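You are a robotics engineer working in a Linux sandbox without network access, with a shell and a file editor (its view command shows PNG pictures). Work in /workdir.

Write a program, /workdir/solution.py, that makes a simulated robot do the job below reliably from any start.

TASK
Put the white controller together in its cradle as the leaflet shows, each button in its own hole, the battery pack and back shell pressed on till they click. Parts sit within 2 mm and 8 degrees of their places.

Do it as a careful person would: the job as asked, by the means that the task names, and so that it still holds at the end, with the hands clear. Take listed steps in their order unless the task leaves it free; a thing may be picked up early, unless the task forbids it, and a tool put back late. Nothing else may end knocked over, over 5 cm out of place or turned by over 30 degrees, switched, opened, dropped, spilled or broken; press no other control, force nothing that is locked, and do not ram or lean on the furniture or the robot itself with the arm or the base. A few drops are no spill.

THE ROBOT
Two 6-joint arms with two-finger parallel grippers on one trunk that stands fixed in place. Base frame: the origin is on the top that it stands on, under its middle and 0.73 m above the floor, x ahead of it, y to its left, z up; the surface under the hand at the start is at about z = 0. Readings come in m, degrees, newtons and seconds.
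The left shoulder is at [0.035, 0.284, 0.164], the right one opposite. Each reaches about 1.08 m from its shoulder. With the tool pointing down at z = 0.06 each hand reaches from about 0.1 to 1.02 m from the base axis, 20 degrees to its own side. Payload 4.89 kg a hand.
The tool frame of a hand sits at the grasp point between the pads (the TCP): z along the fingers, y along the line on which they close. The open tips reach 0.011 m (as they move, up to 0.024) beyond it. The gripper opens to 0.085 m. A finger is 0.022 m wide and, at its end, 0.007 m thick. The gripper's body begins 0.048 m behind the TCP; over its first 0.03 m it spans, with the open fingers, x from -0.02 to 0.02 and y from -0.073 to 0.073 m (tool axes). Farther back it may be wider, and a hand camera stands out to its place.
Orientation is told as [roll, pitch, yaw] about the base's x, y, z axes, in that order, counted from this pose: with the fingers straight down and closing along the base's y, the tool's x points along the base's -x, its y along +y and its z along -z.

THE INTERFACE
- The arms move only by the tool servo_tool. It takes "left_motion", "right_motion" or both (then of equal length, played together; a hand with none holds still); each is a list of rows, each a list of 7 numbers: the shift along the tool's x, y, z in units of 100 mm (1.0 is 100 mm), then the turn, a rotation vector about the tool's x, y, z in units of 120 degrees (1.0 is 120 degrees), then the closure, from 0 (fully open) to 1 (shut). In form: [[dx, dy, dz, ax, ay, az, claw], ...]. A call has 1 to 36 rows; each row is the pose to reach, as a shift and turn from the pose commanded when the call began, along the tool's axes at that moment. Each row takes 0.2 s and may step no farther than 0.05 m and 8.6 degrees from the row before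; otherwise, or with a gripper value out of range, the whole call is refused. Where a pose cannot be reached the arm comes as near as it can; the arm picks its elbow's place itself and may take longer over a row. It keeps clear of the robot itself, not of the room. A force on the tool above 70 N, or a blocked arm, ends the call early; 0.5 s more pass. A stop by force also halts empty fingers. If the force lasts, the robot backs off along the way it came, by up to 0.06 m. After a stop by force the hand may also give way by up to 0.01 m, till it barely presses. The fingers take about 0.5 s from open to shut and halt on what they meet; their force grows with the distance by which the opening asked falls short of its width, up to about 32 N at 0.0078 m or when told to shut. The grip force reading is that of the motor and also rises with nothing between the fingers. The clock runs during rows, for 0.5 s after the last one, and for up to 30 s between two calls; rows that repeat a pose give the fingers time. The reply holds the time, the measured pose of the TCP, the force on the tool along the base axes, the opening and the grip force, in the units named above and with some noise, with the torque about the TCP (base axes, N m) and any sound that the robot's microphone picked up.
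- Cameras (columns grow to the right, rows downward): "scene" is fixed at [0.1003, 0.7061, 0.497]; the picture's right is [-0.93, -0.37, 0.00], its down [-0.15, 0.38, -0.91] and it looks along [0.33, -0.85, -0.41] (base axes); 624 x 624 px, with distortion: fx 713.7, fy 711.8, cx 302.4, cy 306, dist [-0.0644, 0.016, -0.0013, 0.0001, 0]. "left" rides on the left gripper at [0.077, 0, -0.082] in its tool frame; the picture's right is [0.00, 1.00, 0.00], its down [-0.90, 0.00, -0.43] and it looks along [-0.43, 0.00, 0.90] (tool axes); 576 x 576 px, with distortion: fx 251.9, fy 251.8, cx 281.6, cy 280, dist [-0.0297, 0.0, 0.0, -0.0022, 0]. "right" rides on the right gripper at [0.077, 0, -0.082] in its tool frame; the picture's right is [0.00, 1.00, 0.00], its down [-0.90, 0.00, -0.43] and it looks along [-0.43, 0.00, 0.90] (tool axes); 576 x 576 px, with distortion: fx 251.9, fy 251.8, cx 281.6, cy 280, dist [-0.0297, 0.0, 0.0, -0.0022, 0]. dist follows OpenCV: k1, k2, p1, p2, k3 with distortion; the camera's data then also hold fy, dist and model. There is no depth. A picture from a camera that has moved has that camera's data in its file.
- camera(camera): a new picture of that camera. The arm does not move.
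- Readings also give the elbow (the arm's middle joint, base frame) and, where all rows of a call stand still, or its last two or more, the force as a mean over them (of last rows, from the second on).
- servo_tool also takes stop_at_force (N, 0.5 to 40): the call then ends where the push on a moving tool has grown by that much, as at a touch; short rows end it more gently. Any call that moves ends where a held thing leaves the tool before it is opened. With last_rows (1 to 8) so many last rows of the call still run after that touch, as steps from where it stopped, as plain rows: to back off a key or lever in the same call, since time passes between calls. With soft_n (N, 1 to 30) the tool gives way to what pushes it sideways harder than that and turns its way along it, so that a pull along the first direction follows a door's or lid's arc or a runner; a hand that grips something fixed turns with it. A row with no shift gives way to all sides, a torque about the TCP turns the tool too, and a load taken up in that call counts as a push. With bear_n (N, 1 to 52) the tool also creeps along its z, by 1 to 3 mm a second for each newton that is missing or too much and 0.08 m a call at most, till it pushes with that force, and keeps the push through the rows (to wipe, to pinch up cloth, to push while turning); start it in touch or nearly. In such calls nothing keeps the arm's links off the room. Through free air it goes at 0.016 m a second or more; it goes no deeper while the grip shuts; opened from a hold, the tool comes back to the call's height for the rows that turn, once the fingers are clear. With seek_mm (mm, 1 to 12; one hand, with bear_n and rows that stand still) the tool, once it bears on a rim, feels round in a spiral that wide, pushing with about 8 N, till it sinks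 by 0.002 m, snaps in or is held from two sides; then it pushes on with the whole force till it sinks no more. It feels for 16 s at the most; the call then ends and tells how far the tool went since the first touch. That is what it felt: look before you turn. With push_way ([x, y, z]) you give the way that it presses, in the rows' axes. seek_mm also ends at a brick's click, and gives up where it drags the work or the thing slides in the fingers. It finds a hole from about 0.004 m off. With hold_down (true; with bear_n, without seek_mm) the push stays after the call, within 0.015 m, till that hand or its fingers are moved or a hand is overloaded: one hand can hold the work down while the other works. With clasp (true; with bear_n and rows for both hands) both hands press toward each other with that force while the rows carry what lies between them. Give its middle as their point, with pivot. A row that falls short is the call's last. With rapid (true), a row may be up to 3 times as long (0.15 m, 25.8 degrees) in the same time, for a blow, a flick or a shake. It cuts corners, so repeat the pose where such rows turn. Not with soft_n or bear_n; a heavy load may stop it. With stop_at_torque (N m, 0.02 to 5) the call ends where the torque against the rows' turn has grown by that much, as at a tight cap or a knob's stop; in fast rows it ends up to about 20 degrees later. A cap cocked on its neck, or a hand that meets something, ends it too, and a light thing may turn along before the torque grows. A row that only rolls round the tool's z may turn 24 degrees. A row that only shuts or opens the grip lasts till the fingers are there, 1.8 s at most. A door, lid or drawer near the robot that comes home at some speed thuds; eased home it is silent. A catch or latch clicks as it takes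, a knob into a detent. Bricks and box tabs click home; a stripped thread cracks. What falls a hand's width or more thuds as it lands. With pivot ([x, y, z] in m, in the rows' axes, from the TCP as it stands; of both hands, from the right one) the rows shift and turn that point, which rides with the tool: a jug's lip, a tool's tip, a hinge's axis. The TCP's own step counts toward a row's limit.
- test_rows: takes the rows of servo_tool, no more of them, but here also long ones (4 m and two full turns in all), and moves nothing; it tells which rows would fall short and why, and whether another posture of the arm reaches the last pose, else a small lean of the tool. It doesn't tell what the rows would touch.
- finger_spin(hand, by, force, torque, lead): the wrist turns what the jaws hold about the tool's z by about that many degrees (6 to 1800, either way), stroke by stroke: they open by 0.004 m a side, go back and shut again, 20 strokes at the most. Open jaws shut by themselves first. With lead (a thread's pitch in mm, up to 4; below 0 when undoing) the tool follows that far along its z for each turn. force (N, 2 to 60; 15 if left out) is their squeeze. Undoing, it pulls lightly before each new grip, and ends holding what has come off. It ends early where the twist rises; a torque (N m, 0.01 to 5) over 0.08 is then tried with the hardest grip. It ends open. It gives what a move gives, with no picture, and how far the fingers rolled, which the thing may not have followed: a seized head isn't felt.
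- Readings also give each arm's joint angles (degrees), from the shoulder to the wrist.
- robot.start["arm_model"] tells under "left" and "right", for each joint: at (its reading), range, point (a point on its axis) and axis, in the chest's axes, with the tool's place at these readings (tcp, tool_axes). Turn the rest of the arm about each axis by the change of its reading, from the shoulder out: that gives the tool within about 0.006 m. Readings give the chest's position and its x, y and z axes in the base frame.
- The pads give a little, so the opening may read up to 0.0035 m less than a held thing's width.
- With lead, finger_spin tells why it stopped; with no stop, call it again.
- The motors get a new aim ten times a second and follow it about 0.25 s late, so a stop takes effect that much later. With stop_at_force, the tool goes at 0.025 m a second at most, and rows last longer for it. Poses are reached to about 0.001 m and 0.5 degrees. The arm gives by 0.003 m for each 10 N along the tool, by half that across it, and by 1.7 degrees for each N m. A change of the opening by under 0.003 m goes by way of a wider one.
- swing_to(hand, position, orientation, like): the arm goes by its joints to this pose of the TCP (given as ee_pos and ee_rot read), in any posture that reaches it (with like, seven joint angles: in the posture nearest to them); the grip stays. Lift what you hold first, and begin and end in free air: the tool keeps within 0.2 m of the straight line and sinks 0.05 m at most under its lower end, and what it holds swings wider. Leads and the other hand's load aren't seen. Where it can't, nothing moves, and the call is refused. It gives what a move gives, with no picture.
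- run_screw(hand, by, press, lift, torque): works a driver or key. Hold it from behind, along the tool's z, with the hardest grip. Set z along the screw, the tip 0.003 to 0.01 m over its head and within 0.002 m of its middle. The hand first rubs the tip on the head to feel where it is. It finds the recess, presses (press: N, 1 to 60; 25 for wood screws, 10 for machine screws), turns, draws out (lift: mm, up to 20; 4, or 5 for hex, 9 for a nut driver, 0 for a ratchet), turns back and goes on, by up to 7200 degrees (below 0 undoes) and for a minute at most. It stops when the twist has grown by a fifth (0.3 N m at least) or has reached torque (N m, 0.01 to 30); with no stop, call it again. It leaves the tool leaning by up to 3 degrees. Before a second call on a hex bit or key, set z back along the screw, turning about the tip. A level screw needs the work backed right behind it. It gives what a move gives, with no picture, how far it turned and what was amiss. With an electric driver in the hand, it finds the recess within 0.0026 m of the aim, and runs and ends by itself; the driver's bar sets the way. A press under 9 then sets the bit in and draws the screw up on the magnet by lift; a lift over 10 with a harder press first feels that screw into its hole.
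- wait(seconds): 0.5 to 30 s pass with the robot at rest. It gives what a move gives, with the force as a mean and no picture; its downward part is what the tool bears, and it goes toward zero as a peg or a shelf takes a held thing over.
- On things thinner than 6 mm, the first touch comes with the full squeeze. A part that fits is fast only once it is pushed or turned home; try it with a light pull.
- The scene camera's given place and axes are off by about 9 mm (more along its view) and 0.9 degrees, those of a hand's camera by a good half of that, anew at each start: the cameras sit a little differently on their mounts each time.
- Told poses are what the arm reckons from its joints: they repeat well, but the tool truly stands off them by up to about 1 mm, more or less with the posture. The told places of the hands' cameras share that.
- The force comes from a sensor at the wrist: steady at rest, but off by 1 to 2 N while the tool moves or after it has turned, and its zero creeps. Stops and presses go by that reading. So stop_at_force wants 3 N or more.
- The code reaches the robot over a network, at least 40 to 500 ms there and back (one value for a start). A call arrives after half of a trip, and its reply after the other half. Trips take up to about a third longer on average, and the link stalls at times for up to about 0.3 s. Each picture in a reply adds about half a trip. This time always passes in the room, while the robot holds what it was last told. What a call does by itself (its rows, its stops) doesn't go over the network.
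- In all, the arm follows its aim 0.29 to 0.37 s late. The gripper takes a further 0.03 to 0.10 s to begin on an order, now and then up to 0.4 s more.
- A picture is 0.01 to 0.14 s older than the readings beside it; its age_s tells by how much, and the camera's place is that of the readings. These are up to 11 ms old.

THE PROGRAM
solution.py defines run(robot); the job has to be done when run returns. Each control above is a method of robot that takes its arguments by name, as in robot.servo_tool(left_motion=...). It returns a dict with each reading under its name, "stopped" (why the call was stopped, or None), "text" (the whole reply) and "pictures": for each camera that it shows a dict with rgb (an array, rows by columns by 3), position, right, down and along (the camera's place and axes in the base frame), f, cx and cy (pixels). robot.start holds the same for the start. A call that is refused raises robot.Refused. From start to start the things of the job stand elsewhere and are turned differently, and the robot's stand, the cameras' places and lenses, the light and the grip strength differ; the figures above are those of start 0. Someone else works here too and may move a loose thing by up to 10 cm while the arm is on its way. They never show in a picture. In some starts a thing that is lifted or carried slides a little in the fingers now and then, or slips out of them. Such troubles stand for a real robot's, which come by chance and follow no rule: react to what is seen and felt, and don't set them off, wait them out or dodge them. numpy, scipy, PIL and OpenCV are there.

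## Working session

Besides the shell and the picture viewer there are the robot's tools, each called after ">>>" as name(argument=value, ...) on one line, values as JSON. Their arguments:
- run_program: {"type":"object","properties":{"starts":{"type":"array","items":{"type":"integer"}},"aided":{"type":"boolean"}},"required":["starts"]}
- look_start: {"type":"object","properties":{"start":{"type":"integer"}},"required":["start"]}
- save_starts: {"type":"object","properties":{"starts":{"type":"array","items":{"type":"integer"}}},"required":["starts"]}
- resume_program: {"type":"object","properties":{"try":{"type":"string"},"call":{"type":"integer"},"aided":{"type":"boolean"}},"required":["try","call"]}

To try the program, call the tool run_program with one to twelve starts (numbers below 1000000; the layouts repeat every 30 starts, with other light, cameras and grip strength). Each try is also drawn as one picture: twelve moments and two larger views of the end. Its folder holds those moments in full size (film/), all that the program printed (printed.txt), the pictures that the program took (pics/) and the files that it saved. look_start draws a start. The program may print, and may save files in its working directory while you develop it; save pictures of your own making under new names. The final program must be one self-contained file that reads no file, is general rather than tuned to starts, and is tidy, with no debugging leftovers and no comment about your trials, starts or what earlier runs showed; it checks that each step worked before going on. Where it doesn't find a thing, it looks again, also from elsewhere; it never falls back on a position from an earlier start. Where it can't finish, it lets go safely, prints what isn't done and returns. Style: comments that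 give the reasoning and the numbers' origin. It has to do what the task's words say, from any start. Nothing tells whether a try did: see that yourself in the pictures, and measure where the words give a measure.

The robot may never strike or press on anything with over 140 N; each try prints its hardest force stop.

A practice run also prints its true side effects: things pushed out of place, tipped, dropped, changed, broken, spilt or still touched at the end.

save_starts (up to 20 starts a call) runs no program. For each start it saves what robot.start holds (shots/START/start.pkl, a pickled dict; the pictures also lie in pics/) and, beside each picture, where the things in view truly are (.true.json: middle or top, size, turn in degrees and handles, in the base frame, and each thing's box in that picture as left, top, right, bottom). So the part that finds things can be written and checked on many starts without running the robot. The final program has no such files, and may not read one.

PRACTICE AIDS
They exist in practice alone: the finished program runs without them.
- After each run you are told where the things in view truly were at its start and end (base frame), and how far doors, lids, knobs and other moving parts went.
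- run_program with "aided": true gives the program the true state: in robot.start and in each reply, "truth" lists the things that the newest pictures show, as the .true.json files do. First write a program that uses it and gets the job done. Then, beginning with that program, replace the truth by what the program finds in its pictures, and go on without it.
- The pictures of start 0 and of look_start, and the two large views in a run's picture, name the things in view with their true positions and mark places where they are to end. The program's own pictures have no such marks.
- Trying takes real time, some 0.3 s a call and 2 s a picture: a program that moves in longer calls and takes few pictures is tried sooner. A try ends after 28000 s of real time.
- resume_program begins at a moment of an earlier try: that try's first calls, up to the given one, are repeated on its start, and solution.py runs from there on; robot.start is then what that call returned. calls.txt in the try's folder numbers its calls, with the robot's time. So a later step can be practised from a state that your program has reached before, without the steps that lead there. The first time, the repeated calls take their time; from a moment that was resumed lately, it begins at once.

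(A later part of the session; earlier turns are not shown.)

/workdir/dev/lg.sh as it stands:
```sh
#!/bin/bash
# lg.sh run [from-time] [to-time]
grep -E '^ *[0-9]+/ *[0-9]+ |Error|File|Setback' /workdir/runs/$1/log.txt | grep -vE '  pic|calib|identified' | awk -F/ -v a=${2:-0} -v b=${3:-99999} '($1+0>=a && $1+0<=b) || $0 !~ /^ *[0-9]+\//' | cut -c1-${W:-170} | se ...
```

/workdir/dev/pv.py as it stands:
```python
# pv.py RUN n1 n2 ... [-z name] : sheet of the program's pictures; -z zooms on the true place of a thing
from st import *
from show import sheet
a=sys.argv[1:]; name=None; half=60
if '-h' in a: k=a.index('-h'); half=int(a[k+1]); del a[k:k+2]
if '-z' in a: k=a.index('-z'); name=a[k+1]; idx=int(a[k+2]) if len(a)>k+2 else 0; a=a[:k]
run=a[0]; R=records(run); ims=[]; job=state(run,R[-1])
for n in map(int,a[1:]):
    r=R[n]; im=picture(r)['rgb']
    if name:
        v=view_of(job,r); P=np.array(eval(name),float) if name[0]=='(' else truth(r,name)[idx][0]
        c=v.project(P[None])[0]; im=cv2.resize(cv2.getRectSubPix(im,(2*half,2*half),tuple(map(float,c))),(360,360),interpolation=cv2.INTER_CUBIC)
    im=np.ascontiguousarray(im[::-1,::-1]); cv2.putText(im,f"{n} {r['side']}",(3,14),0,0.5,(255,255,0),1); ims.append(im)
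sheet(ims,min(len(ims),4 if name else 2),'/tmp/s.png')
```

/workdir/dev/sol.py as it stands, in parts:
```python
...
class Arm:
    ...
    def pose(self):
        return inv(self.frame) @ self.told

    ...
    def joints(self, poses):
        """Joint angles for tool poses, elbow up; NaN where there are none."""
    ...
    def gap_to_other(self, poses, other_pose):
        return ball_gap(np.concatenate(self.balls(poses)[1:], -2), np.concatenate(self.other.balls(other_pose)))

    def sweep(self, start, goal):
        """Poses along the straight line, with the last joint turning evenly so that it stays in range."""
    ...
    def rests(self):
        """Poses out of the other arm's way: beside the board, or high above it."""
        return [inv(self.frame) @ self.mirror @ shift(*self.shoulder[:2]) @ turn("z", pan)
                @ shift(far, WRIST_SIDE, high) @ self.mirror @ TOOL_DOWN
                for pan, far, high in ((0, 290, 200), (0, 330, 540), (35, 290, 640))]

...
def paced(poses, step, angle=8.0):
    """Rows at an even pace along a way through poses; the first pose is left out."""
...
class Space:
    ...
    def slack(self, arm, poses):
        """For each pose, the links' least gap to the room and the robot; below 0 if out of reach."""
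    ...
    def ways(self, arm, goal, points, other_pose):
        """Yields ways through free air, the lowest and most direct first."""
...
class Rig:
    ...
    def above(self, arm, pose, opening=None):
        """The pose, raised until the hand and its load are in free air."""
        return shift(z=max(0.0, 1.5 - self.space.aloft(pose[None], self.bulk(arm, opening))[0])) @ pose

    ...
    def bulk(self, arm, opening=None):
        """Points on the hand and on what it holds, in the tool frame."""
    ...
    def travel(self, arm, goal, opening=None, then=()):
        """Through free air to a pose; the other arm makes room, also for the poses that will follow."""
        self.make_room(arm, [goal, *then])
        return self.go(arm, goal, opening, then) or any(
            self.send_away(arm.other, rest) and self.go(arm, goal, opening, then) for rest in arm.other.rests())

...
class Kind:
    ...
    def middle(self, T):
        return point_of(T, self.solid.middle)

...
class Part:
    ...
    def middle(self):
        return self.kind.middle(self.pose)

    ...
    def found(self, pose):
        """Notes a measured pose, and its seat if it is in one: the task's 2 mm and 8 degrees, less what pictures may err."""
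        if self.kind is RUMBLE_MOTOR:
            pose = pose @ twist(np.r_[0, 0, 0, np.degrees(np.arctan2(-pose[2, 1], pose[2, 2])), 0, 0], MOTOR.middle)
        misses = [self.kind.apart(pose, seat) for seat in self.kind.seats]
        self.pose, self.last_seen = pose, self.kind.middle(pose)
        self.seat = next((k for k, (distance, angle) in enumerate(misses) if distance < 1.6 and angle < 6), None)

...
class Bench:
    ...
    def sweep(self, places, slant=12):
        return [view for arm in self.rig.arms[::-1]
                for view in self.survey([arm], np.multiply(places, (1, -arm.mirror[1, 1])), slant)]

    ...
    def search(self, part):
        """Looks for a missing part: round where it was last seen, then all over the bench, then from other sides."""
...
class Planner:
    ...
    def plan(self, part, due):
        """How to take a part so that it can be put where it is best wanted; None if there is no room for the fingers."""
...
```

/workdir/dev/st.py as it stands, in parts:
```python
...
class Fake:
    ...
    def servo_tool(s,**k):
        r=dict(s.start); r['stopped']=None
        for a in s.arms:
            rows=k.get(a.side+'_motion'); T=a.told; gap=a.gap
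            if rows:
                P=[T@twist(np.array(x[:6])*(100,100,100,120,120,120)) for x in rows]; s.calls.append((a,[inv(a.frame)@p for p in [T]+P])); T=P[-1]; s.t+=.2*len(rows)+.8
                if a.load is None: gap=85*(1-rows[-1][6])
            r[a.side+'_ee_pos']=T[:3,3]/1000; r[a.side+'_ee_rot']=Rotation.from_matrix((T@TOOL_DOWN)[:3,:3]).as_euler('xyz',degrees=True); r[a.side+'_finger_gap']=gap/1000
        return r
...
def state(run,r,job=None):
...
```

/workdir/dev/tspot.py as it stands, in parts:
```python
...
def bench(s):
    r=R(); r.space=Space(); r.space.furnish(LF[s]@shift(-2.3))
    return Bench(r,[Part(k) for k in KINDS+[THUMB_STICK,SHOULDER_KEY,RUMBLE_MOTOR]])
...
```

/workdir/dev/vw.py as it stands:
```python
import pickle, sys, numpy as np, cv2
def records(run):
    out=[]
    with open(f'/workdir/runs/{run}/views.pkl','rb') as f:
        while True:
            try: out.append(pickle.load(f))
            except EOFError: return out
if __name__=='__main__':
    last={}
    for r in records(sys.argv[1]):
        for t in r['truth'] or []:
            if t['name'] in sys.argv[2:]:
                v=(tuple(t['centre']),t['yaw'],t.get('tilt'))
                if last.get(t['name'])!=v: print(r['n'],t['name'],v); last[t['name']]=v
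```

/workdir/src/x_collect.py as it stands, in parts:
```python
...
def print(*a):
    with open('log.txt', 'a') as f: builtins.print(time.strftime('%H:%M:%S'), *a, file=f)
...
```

```bash
cd /workdir && W=150 dev/lg.sh 015_start12 974 1066 | grep -vE "JUDGE|HEARD"; W=150 dev/lg.sh 015_start13 276 312 | grep -vE "JUDGE|HEARD|gauged"; W=150 dev/lg.sh 015_start13 900 947 | grep -vE "JUDGE|HEARD"; grep -E "^ *(100[0-5])/.* pic" runs/015_start12/log.txt; grep -E "^ *(9[23].)/.* pic" runs/015_start13/log.txt
```

```text
 974/2278 gauged right 0.97 [-0.79 -0.14 0.03]
 974/2278 check score 1.00 doubt 0.10 agree 1.00 shoulder key [ 44.7 -47.6 39. ] tilt 0 yaw -91 TRUE err [-0.5 -0.6 0.3] tilt 0 yaw -91.0
 974/2278 check score 1.08 doubt 0.13 agree 1.00 shoulder key [45. 47.8 39.2] tilt 0 yaw -90 TRUE err [-1.1 -0.2 0.5] tilt 0 yaw -90.0
 974/2278 check score 0.89 doubt 0.16 agree 0.74 rumble motor [-47.2 -56.5 41.6] tilt 1 yaw -90 TRUE err [-1.4 -0.4 -0.1] tilt 0 yaw -90.0
 974/2278 check score 0.93 doubt 0.20 agree 0.84 rumble motor [-46.8 56.1 41.7] tilt 1 yaw -91 TRUE err [-0.9 0.3 0.1] tilt 180 yaw 90.0
 974/2278 === advance back shell
 982/2288 measured 2 score 0.97 rival 0.00 agree 1.00 back shell [ 86.6 -294.1 25.5] tilt 0 yaw -7 TRUE err [ 0.1 -0.1 -0.1] tilt 0 yaw -7.0
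 982/2291 plan right w 56 costs 0.7 1.0 0.3 open 68 68 lean 0 0 seat 0
 988/2297 recheck score 1.02 agree 0.98 [0.05 0.07]
 992/2299 lower [-0.36 -0.49 -0.5 -0.3 0.13 0.09] [ 0.3 -0.1 0.2]
 993/2303 shut 56.20 56.00 [ 0.2 -0.1 -0.4]
 999/2310 stopped right stopped in row 10 (right hand): the held thing left the tool; the commanded pose is now th [-0.3 2.9 1. ]
 999/2310 !!! SETBACK the back shell has left the fingers
1000/2311 === review
1002/2314 gauged right 0.73 [-0.41 -0.21 0.06]
1005/2318 gauged right 0.78 [-0.73 -0.35 0.07]
1005/2318 check score 0.19 doubt 0.31 agree 0.00 shoulder key [ 44.4 -48.4 40.3] tilt 4 yaw -91 TRUE err [-0.8 -1.4 1.6] tilt 0 yaw -91.0
1005/2318 check score 0.91 doubt 0.18 agree 1.00 shoulder key [45.5 48.3 38.9] tilt 5 yaw -90 TRUE err [-0.5 0.3 0.2] tilt 0 yaw -90.0
1005/2319 check score 0.45 doubt 0.16 agree 0.45 rumble motor [-47.1 -56.5 41.8] tilt 2 yaw -91 TRUE err [-1.3 -0.4 0.1] tilt 0 yaw -90.0
1005/2319 check score 0.91 doubt 0.12 agree 0.80 rumble motor [-46.8 56.2 41.7] tilt 1 yaw -91 TRUE err [-0.8 0.3 0. ] tilt 180 yaw 90.0
1005/2319 === advance shoulder key
1009/2323 gauged right 0.40 [-0.63 0.25 -0.39]
1013/2330 gauged right 0.39 [-0.47 -0.51 0.15]
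1013/2332 measured 2 score 0.13 rival 0.13 agree 0.00 shoulder key [ 65.4 -68.3 28.3] tilt 3 yaw 119 TRUE err [ 20.2 -20.3 -10.3] tilt 1 yaw -90.0
1013/2332 !!! SETBACK the shoulder key is not where it was seen
1013/2332 === review
1017/2337 gauged right 0.72 [-0.67 -0.62 -0.05]
1025/2345 gauged left 0.83 [-0.55 -0.25 0. ]
1025/2345 check score 0.93 doubt 0.13 agree 1.00 shoulder key [45.2 47.9 39.1] tilt 2 yaw -90 TRUE err [-0.8 -0. 0.4] tilt 0 yaw -90.0
1025/2345 check score 0.91 doubt 0.13 agree 0.75 rumble motor [-46.8 56. 41.5] tilt 0 yaw -91 TRUE err [-0.8 0.2 -0.2] tilt 180 yaw 90.0
1025/2345 === advance rumble motor
1032/2353 gauged right 0.69 [-0.95 -0.25 -0.04]
1037/2358 gauged right 0.59 [-1.04 -0.05 -0.09]
1037/2359 measured 2 score 0.67 rival 0.28 agree 0.79 rumble motor [-46.2 -56.4 41.4] tilt 1 yaw -90 TRUE err [-0.4 -0.2 0.7] tilt 0 yaw -90.0
1037/2359 === advance shoulder key
1048/2371 gauged left 0.88 [-0.42 -0.16 -0.55]
1052/2377 gauged left 0.99 [-0.72 0.01 0.02]
1052/2378 measured 2 score 0.96 rival 0.83 agree 0.80 shoulder key [45. 48. 39.1] tilt 0 yaw -90 TRUE err [-1.1 -0. 0.4] tilt 0 yaw -90.0
1052/2378 === advance back shell
1052/2380 !!! SETBACK no camera can be brought to look at (22, -178)
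1052/2380 === review
1058/2386 gauged left 0.72 [-0.88 -0.39 -0.18]
1065/2393 gauged right 0.81 [-0.35 -0.08 0.1 ]
1065/2393 check score 0.69 doubt 0.11 agree 0.63 rumble motor [-47.1 -56.3 41.5] tilt 0 yaw -89 TRUE err [-1.3 -0.2 0.9] tilt 0 yaw -90.0
1065/2393 check score 0.90 doubt 0.14 agree 0.72 rumble motor [-46.8 56.1 41.4] tilt 0 yaw -90 TRUE err [-0.8 0.2 -0.3] tilt 180 yaw 90.0
1065/2393 === advance back shell
1065/2395 !!! SETBACK no camera can be brought to look at (22, -178)
1065/2395 === review
 276/1038 check score 0.89 doubt 0.24 agree 1.00 purple button [11.2 32.8 35.9] tilt 2 yaw -120 TRUE err [-0.6 -0.4 0.9] tilt 2 yaw -69.0
 276/1038 === advance orange button
 285/1048 measured 2 score 0.87 rival 0.46 agree 0.99 orange button [143.7 185.1 23. ] tilt 0 yaw -93 TRUE err [ 0.1 -0.4 1.1] tilt 0 yaw -159.0
 285/1049 plan left w 12 costs 3.4 1.1 2.5 open 24 24 lean 15 15 seat 0
 290/1055 recheck score 0.85 agree 0.95 [-0.31 0.54]
 293/1057 lower [-0.19 -0.52 0.3 -0.22 0. 0.19] [-0.6 -0.5 0.5]
 295/1061 shut 0.00 12.40 [-0.6 -2.6 9.1]
 297/1064 !!! SETBACK the fingers shut to 0 mm, not on the orange button's 12
 301/1067 === review
 310/1080 check score 0.72 doubt 0.28 agree 0.91 teal button [11.2 59. 35.8] tilt 0 yaw 45 TRUE err [-0.6 -0.3 0.8] tilt 1 yaw -174.0
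 310/1080 check score 0.81 doubt 0.25 agree 1.00 pink button [-2. 46.2 35.8] tilt 1 yaw 60 TRUE err [0.3 0. 0.9] tilt 1 yaw 179.0
 310/1080 check score 0.72 doubt 0.27 agree 0.99 purple button [11.3 32.7 35.8] tilt 2 yaw -120 TRUE err [-0.4 -0.5 0.9] tilt 2 yaw -69.0
 310/1080 === advance orange button
 908/2208 measured 2 score 0.65 rival 0.53 agree 1.00 circuit board [117.1 -0.1 28.7] tilt 0 yaw -90 TRUE err [ 0.2 -0.5 0.8] tilt 0 yaw -90.0
 908/2208 plan right w 13 costs 1.1 1.2 0.8 open 25 25 lean 0 0 seat 0
 912/2212 recheck score 0.53 agree 1.00 [-0.39 -0.92]
 915/2214 lower [-0.45 0.1 -0.51 0.21 0. 0.2 ] [0.1 0.1 0.1]
 916/2216 shut 12.80 13.00 [-0.1 -0.1 0.4]
 921/2222 !!! SETBACK the circuit board has left the fingers
 922/2223 === review
 924/2227 gauged right 0.98 [ 0.17 -0.37 -0.07]
 936/2239 gauged left 0.94 [-0.27 -0.63 0.12]
 936/2239 check score 0.15 doubt 0.55 agree 0.00 teal button [12.5 59.5 30.8] tilt 1 yaw 45 TRUE err [ 0.8 0.3 -4.1] tilt 1 yaw -175.0
 936/2239 check score 0.13 doubt 0.50 agree 0.00 pink button [-2.7 45.6 38.6] tilt 1 yaw 61 TRUE err [-1.5 -1.6 3.6] tilt 1 yaw 179.0
 936/2239 check score 0.11 doubt 0.59 agree 0.00 purple button [11.4 31.9 35.6] tilt 5 yaw -120 TRUE err [-0.4 -1.3 0.6] tilt 1 yaw -69.0
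 936/2239 check score 0.25 doubt 0.46 agree 0.00 orange button [26.2 44.7 33.2] tilt 1 yaw -104 TRUE err [ 1.4 -1.5 -1.8] tilt 1 yaw -149.0
 936/2239 check score 0.29 doubt 0.27 agree 0.20 thumb stick [-11.9 -20.5 30.9] tilt 1 yaw 165 TRUE err [ 0.2 -0.7 0.9] tilt 0 yaw -154.0
 936/2240 check score 0.32 doubt 0.30 agree 0.25 thumb stick [-11.7 20. 31.7] tilt 2 yaw 15 TRUE err [-0.6 -1.2 1.7] tilt 0 yaw -111.0
 936/2240 check score 0.16 doubt 0.37 agree 0.01 cross pad [ 10.2 -46. 36.2] tilt 2 yaw -0 TRUE err [-0.7 -0.2 1.3] tilt 0 yaw 180.0
 936/2240 check score 0.56 doubt 0.52 agree 0.70 shoulder key [ 46.4 -48. 39.8] tilt 18 yaw -90 TRUE err [ 1.5 -0.3 1.9] tilt 0 yaw -91.0
 936/2240 check score 0.60 doubt 0.26 agree 0.47 shoulder key [44.2 47.5 39.2] tilt 1 yaw -90 TRUE err [-0.6 -0.8 1.3] tilt 0 yaw -90.0
 936/2240 check score 0.61 doubt 0.16 agree 0.70 rumble motor [-47.2 55.5 41.1] tilt 0 yaw -90 TRUE err [ 0. -0.6 1.2] tilt 0 yaw 90.0
 936/2240 check score 0.75 doubt 0.15 agree 0.68 rumble motor [-47.1 -55.5 41.5] tilt 1 yaw -90 TRUE err [-0. -0.6 1.6] tilt 0 yaw 90.0
 936/2240 === advance teal button
 941/2246 gauged left 0.63 [ 0.5 0.15 -0.33]
 946/2252 gauged left 0.92 [-0.02 -0.23 -0.06]
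 946/2253 measured 2 score 0.14 rival 0.01 agree 0.00 teal button [12.1 60. 42.2] tilt 3 yaw -90 TRUE err [0.3 0.8 7.3] tilt 1 yaw -175.0
 946/2253 !!! SETBACK the teal button is not where it was seen
 946/2253 === review
1002/2314   pic 134 right
1005/2318   pic 135 right
 924/2227   pic 124 right
 936/2239   pic 125 left
```

```bash
cd /workdir && grep -E "^ *(2[89].|3[0-3].)/" runs/015_start13/log.txt | grep -E " pic|measured|plan|shut " | cut -c1-140; for s in 2 3 4 5 10 12 16; do grep -E "advance|plan" runs/015_start$s/log.txt | grep -A1 "advance orange" | grep plan | tail -1; done; cd dev; python pv.py 015_start13 42 43 -h 60 -z "orange button"
```

```text
 280/1042   pic 39 left
 285/1047   pic 40 left
 285/1048 measured 2 score 0.87 rival 0.46 agree 0.99 orange button [143.7 185.1  23. ] tilt 0 yaw -93 TRUE err [ 0.1 -0.4  1.1] tilt 0 yaw 
 285/1049 plan left w 12 costs 3.4 1.1 2.5 open 24 24 lean 15 15 seat 0
 290/1055   pic 41 left
 295/1061 shut 0.00 12.40 [-0.6 -2.6  9.1]
 297/1064 !!! SETBACK the fingers shut to 0 mm, not on the orange button's 12
 304/1072   pic 42 right
 310/1080   pic 43 left
 314/1085   pic 44 left
 319/1091   pic 45 left
 319/1091 measured 2 score 0.79 rival 0.38 agree 0.99 orange button [144.8 184.8  22.5] tilt 0 yaw -106 TRUE err [0.3 0.4 0.5] tilt 0 yaw -1
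 319/1093 plan left w 12 costs 4.0 1.1 2.5 open 24 24 lean 15 15 seat 0
 323/1100   pic 46 left
 330/1106 shut 12.50 12.40 [0.  0.7 0.9]
 338/1118   pic 47 left
 338/1121   pic 48 right
 332/1073 plan left w 12 costs 3.4 1.9 2.5 open 24 24 lean 15 15 seat 0
 280/1048 plan left w 12 costs 3.4 1.7 2.5 open 24 24 lean 15 15 seat 0
 306/1094 plan left w 12 costs 3.4 1.7 2.5 open 24 24 lean 15 15 seat 0
 284/1065 plan left w 12 costs 3.5 1.5 2.5 open 24 24 lean 15 15 seat 0
 401/1208 plan right w 12 costs 4.4 1.2 2.5 open 24 24 lean 15 15 seat 0
 424/1206 plan left w 12 costs 3.4 1.4 2.5 open 24 24 lean 15 15 seat 0
 304/1094 plan right w 12 costs 3.4 1.3 2.5 open 24 24 lean 15 15 seat 0
```

```bash
cd /workdir && F='JUDGE|HEARD|gauged|lower|recheck'; W=230 dev/lg.sh 015_start4 480 520 | grep -vE "$F|check sc" | awk '!/test_rows/||c++<2'; W=230 dev/lg.sh 015_start16 630 735 | grep -vE "$F|check sc"| awk '!/test_rows/||c++%12<1'; W=140 dev/lg.sh 015_start16 770 900 | grep -vE "HEARD|gauged|lower|recheck|TRUE.*held|shut"; echo; W=140 dev/lg.sh 015_start13 625 790 | grep -vE "$F|shut"; echo; W=140 dev/lg.sh 015_start5 1105 1156 | grep -vE "HEARD|lower"; W=140 dev/lg.sh 015_start5 692 705 | grep -E "orange"
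```

```text
 490/1718 measured 2 score 1.04 rival 0.81 agree 0.99 cross pad [-128.9 150.1 13.9] tilt 66 yaw 87 TRUE err [-0.6 0.1 -0.3] tilt 66 yaw 87.0
 490/1723 plan right w 12 costs 2.7 4.6 1.1 open 24 24 lean 21 45 seat None
 508/1735 !!! SETBACK there is no free way to the cross pad
 508/1735 === review
 519/1747 === advance cross pad
 640/1900 measured 2 score 0.81 rival 0.74 agree 1.00 shoulder key [-129.4 -262.8 14.1] tilt 27 yaw -19 TRUE err [-0.1 -0.1 1.2] tilt 27 yaw -19.0
 640/1902 plan left w 9 costs 2.9 2.1 0.3 open 21 21 lean 13 15 seat 1
 661/1917 !!! SETBACK there is no free way to the shoulder key
 661/1917 === review
 672/1929 === advance shoulder key
 684/1942 measured 2 score 0.94 rival 0.77 agree 1.00 shoulder key [-129.5 -263.1 13.7] tilt 27 yaw -19 TRUE err [-0.3 -0.3 0.9] tilt 27 yaw -19.0
 684/1943 plan left w 9 costs 4.9 2.1 0.3 open 21 21 lean 14 15 seat 1
 705/1957 !!! SETBACK there is no free way to the shoulder key
 705/1957 === review
 716/1970 === advance shoulder key
 726/1980 measured 2 score 0.91 rival 0.84 agree 1.00 shoulder key [-48.9 -91.8 20.5] tilt 0 yaw -177 TRUE err [-1.5 -1.1 0.6] tilt 0 yaw -177.0
 726/1981 plan right w 29 costs 3.4 5.8 1.9 open 41 36 lean 15 15 seat 1
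 775/2038 measured 2 score 0.84 rival 0.25 agree 1.00 rumble motor [139.9 249.8 22.9] tilt 0 yaw -96 TRUE err [-0.5 -0.6 0.1] tilt 0 yaw -
 775/2038 JUDGE rumble motor None [269.85 5.82]
 775/2040 plan left w 27 costs 2.0 4.5 1.6 open 39 39 lean 0 0 seat 0
 802/2070 held rumble motor [0.87 0.82] doubt 0.28 moved [ 0.93 0.46 0.13 -0.08 3.85 0. ] gap 27.2
 802/2070 held rumble motor [-47.5 55. 64. ] tilt 4 yaw -90 TRUE err [-1. -1.3 0.2] tilt 0 yaw -90.0
 816/2086 check score 0.80 doubt 0.26 agree 0.74 rumble motor [-47.3 56.3 41.6] tilt 1 yaw -89 TRUE err [-0.8 -1. 0.8] tilt 0 yaw -90.0
 816/2086 JUDGE rumble motor 0 [0.41 0.91]
 816/2086 === advance rumble motor
 833/2101 measured 2 score 0.68 rival 0.37 agree 0.99 rumble motor [-26.8 334.3 8.6] tilt 0 yaw 3 TRUE err [-0.1 -1. -0.2] tilt 0 yaw -17
 833/2101 JUDGE rumble motor None [280.95 87.17]
 833/2101 plan left w 18 costs 3.8 7.9 2.4 open 30 22 lean 15 15 seat 1
 866/2138 held rumble motor [1.05 1.01] doubt 0.24 moved [-0.18 0.73 -0.28 -0.01 0.88 0.04] gap 17.6
 866/2138 held rumble motor [-46.8 -57.1 64.4] tilt 1 yaw -90 TRUE err [-1.4 -1.4 -0.4] tilt 1 yaw 90.0
 880/2154 check score 0.69 doubt 0.30 agree 0.77 rumble motor [-45.7 -56.3 43.9] tilt 1 yaw -90 TRUE err [-0.3 -0.6 2.1] tilt 0 yaw 90.0
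 880/2154 JUDGE rumble motor None [2.7 0.85]
 880/2154 === advance rumble motor
 897/2169 measured 2 score 0.79 rival 0.30 agree 0.77 rumble motor [-46.7 -56.2 41.8] tilt 3 yaw -90 TRUE err [-1.3 -0.5 -0. ] tilt 0 yaw 9
 897/2169 JUDGE rumble motor 1 [0.44 0.4 ]
 897/2169 === advance shoulder key

 633/1903 measured 2 score 0.84 rival 0.79 agree 1.00 shoulder key [ 18.4 256.6 17.9] tilt 90 yaw -121 TRUE err [-0.1 -0.6 1. ] tilt 90 ya
 633/1904 plan left w 35 costs 5.8 5.0 0.5 open 47 47 lean 45 45 seat None
 650/1919 no put 0 inf
 664/1939 held shoulder key [1.07 1.04] doubt 0.11 moved [-0.19 0.1 -2.81 0.31 0.49 -0.71] gap 34.9
 664/1939 held shoulder key [ 60.3 263.7 64.6] tilt 1 yaw 61 TRUE err [ 0.9 -0.6 1.7] tilt 0 yaw 61.0
 674/1951 === advance shoulder key
 690/1968 measured 2 score 0.99 rival 0.97 agree 1.00 shoulder key [ 57. 263.8 19.9] tilt 0 yaw 61 TRUE err [ 0.6 -0.5 1. ] tilt 0 yaw 61
 697/1975 measured 3 score 0.93 rival 0.84 agree 1.00 shoulder key [ 56.8 263.7 20.2] tilt 0 yaw 61 TRUE err [ 0.4 -0.6 1.3] tilt 0 yaw 61
 697/1976 plan left w 9 costs 1.9 2.0 0.3 open 21 21 lean 0 0 seat 1
 721/2002 held shoulder key [0.73 0.69] doubt 0.24 moved [ 0.84 -0.27 -0.63 0.35 0.84 -0.15] gap 9.0
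 721/2002 held shoulder key [ 44.6 -47.2 63.4] tilt 1 yaw -90 TRUE err [-0.3 -0.5 1.5] tilt 3 yaw -90.0
 739/2023 check score 0.77 doubt 0.25 agree 0.98 shoulder key [ 44.7 -48.1 39.4] tilt 1 yaw -90 TRUE err [-0.2 -0.3 1.5] tilt 0 yaw -90.0
 739/2023 === advance shoulder key
 754/2036 measured 2 score 0.83 rival 0.74 agree 1.00 shoulder key [-64.5 -12.9 20.7] tilt 0 yaw 75 TRUE err [-0.4 0. 1.7] tilt 0 yaw 75
 754/2037 plan left w 9 costs 2.8 4.3 1.2 open 16 21 lean 0 0 seat 0
 778/2064 held shoulder key [0.66 0.62] doubt 0.20 moved [ 0.83 0.75 -0.12 -0.11 0.42 0.37] gap 9.0
 778/2064 held shoulder key [45.5 48.3 64. ] tilt 0 yaw -90 TRUE err [ 0.7 -0. 1. ] tilt 6 yaw -90.0

1115/2401 gauged right 0.96 [-0.13 -0.18 -0.25]
1115/2401 gauged left 0.97 [-0.7 0.2 -0.22]
1115/2401 check score 1.44 doubt 0.08 agree 1.00 battery pack [-0.6 0.3 52.5] tilt 0 yaw 90 TRUE err [-1. 0.6 0.1] tilt 0 yaw -89.0
1115/2401 JUDGE battery pack 0 [0.65 0.25]
1115/2401 JUDGE battery pack 0 [0. 0.]
1115/2402 === review
1123/2408 gauged left 0.93 [-0.21 -0.02 -0.21]
1126/2412 gauged left 0.99 [-0.48 0.06 -0.38]
1126/2412 check score 0.81 doubt 0.14 agree 1.00 shoulder key [43.6 47.7 39.9] tilt 10 yaw -90 TRUE err [-0.8 0.1 0.5] tilt 0 yaw -89.0
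1126/2412 JUDGE shoulder key None [1.42 9.83]
1126/2412 check score 0.79 doubt 0.30 agree 1.00 shoulder key [ 44. -47.7 39. ] tilt 9 yaw -90 TRUE err [-1.4 -0.3 -0.5] tilt 0 yaw -89.0
1126/2412 JUDGE shoulder key None [0.68 8.95]
1126/2413 check score 0.78 doubt 0.12 agree 0.81 rumble motor [-46.8 55.8 41.9] tilt 1 yaw -91 TRUE err [-0.3 1.1 -0.6] tilt 2 yaw 90.0
1126/2413 JUDGE rumble motor 0 [0.43 0.86]
1126/2413 check score 0.78 doubt 0.11 agree 0.75 rumble motor [-46.6 -55.8 41.6] tilt 0 yaw -90 TRUE err [-0.9 0.5 -0.8] tilt 1 yaw -90.0
1126/2413 JUDGE rumble motor 1 [0.47 0.07]
1126/2413 === advance shoulder key
1132/2418 gauged right 0.96 [0. 0.22 0.06]
1139/2425 gauged right 0.86 [-0.11 0.01 0.18]
1139/2427 measured 2 score 0.92 rival 0.79 agree 1.00 shoulder key [ 45. -47.5 39. ] tilt 0 yaw -90 TRUE err [-0.4 -0.2 -0.4] tilt 0 yaw -
1139/2427 JUDGE shoulder key 1 [0.67 0.17]
1139/2427 === advance shoulder key
1151/2437 gauged left 0.91 [ 0.33 0.44 -0.52]
1156/2441 gauged left 0.77 [ 0.21 -0.14 0.01]
1156/2443 measured 2 score 0.81 rival 0.24 agree 0.68 shoulder key [44.3 48. 39.1] tilt 1 yaw -90 TRUE err [-0.2 0.3 -0.3] tilt 0 yaw -89.
1156/2443 JUDGE shoulder key 0 [0.37 0.59]
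1156/2443 === advance back shell
 704/1956 check score 0.93 doubt 0.27 agree 0.28 orange button [24.1 45.9 35.9] tilt 2 yaw 91 TRUE err [-0.4 0.2 -0.5] tilt 1 yaw -84.0
 704/1956 === advance orange button
```

```bash
cd /workdir && cat > dev/ag.py <<'E'
import re,sys,glob,collections,numpy as np
D=collections.defaultdict(list)
for f in sum((glob.glob(f'/workdir/runs/{r}_*/log.txt') for r in sys.argv[1:]),[]):
    for l in open(f):
        m=re.search(r'(measured|check|identified) (?:\d )?(?:score )?([\d.]+) (?:.*agree ([\d.]+) )?(\w+ \w+) \[.*TRUE err \[(.*?)\]',l)
        if m and np.linalg.norm([float(x) for x in m[5].split()])<(3 if m[1]!='identified' else 10): D[m[4],m[1]].append((float(m[2]),float(m[3] or 1)))
for k in sorted({k[0] for k in D}):
    print('%-14s'%k,*['| %s n%3d score %s agree %s'%(w[:4],len(D[k,w]),np.sort(np.array(D[k,w])[:,0])[:2],np.sort(np.array(D[k,w])[:,1])[:2]) if w!='identified' else '| id %s'%np.sort(np.array(D[k,w])[:,0])[:3] for w in ('measured','check','identified') if D[k,w]])
E
python dev/ag.py 014 015; grep -E "^ *(6[3-9].)/.* pic" runs/015_start16/log.txt | head -3;  grep -E "^ *(4[89].)/.* pic" runs/015_start4/log.txt; W=140 dev/lg.sh 015_start16 897 990 | grep -E "plan|meas"; W=140 dev/lg.sh 015_start4 520 560 | grep -E "plan|meas"
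```

```text
back shell     | meas n 17 score [0.44 0.45] agree [0.98 0.99] | chec n  9 score [0.64 0.67] agree [1. 1.] | id [0.83 0.83 0.84]
battery pack   | meas n 14 score [0.58 0.8 ] agree [1. 1.] | chec n 25 score [1.07 1.1 ] agree [1. 1.] | id [0.89 0.91 0.94]
circuit board  | meas n 11 score [0.65 0.72] agree [1. 1.] | chec n 33 score [0.73 0.74] agree [0.76 0.84] | id [0.64 0.72 0.75]
cross pad      | meas n 22 score [0.64 0.65] agree [0.39 0.74] | chec n 37 score [0.16 0.73] agree [0.01 0.51] | id [0.69 0.72 0.76]
orange button  | meas n 20 score [0.15 0.49] agree [0.  0.5] | chec n 47 score [0.25 0.68] agree [0.   0.28] | id [0.52 0.53 0.61]
pink button    | meas n 17 score [0.47 0.61] agree [1. 1.] | chec n 48 score [0.67 0.68] agree [0.8  0.89] | id [0.58 0.59 0.67]
purple button  | meas n 20 score [0.15 0.66] agree [0.   0.83] | chec n 46 score [0.11 0.69] agree [0.  0.9] | id [0.63 0.66 0.68]
rumble motor   | meas n 33 score [0.5  0.54] agree [0.1  0.15] | chec n122 score [0.45 0.61] agree [0.36 0.37] | id [0.39 0.4  0.42]
shoulder key   | meas n 41 score [0.68 0.8 ] agree [0.63 0.68] | chec n 95 score [0.19 0.35] agree [0.  0.3] | id [0.69 0.72 0.72]
teal button    | meas n 16 score [0.5  0.62] agree [0.41 0.44] | chec n 44 score [0.48 0.66] agree [0.79 0.8 ] | id [0.38 0.46 0.53]
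thumb stick    | meas n 29 score [0.16 0.69] agree [0.22 0.34] | chec n 78 score [0.29 0.32] agree [0.2  0.25] | id [0.42 0.43 0.44]
 635/1894   pic 79 right
 640/1899   pic 80 right
 664/1921   pic 81 left
 480/1708   pic 65 left
 490/1717   pic 66 left
 897/2169 measured 2 score 0.79 rival 0.30 agree 0.77 rumble motor [-46.7 -56.2 41.8] tilt 3 yaw -90 TRUE err [-1.3 -0.5 -0. ] tilt 0 yaw 9
 909/2183 measured 2 score 0.93 rival 0.77 agree 1.00 shoulder key [-129.5 -262.8 14. ] tilt 27 yaw -19 TRUE err [-0.3 -0. 1.2] tilt 27 
 909/2183 plan left w 9 costs 5.8 4.8 2.0 open 21 16 lean 13 15 seat 0
 527/1758 measured 2 score 0.92 rival 0.76 agree 0.39 cross pad [-128.9 150.1 13.9] tilt 66 yaw 87 TRUE err [-0.6 0.2 -0.3] tilt 66 yaw 
 527/1759 plan right w 12 costs 4.2 4.3 1.1 open 24 24 lean 21 45 seat None
```

```bash
cd /workdir/dev && sed -i "s/r=dict(s.start); r\['stopped'\]=None/r=dict(s.start); r['stopped']=None; r['text']=''/" st.py && cat > t24.py <<'E'
from st import *
for run,n,k,P in (('015_start16',81,None,(-129,-263)),('015_start4',67,6,(-129,150))):
    R=records(run); job=state(run,R[n]); rig=job.rig; sp=job.space
    p=min((q for q in job.bench.parts if q.pose is not None),key=lambda q:norm(q.middle[:2]-P)); pose=p.pose
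    state(run,R[n-1],job); p.found(pose)
    s=job.planner.plan(p,True); a=s.arm; goal=rig.above(a,s.tool,s.opening)
    print(a.side,a.pose[:3,3],a.joints(a.pose),'goal',a.joints(goal),sp.slack(a,goal[None]),'other',a.other.pose[:3,3])
    for rest in a.other.rests():
        print(' gap',a.gap_to_other(np.array([a.pose,goal,s.tool]),rest),len(list(islice(sp.ways(a,goal,rig.bulk(a,s.opening),rest),3))),len(list(islice(sp.ways(a.other,rest,rig.bulk(a.other),a.pose),1))))
    way=[a.pose]+a.sweep(a.pose,goal); pr=paced(way,24,12)
    print('    ',sp.slack(a,pr).round(),a.gap_to_other(pr,rest).round())
    print(rig.travel(a,goal,s.opening,[s.tool]))
E
python t24.py
```

```text
left [ 19.21 301.85 199.91] [ -0.1  -26.52 131.63 105.11  90.     0.1 ] goal [ 72.93  37.76  79.89 117.82 103.49  56.76] [69.14] other [-154.93 -277.85   71.66]
 gap [386.04 -74.58 -54.03] 0 1
 gap [386.04 -74.58 -54.03] 0 1
 gap [376.5    7.53  15.27] 0 1
     [72. 72. 72. 72. 72. 72. 72. 72. 72. 72. 72. 71. 71. 71. 71. 71. 70. 70. 70. 70. 70. 70. 69. 69. 69.] [365. 354. 338. 319. 302. 285. 269. 255. 242. 231. 222. 214. 209. 206. 205. 194. 175. 157. 135. 112.  90.  68.  48.  29.   8.]
False
right [-77.55 -18.14 116.89] [ 61.8   11.77 132.78 176.2  107.69  26.65] goal [ 75.24  32.25  92.62 129.32 110.54  77.5 ] [32.84] other [-120.76  163.94   83.38]
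 gap [118.29 -71.08 -50.71] 0 1
 gap [118.29 -71.08 -50.71] 0 1
 gap [193.34   0.43  18.72] 0 1
     [33. 33. 33. 33. 33. 33. 33. 33.] [173. 153. 136. 111.  81.  52.  25.   0.]
False
```

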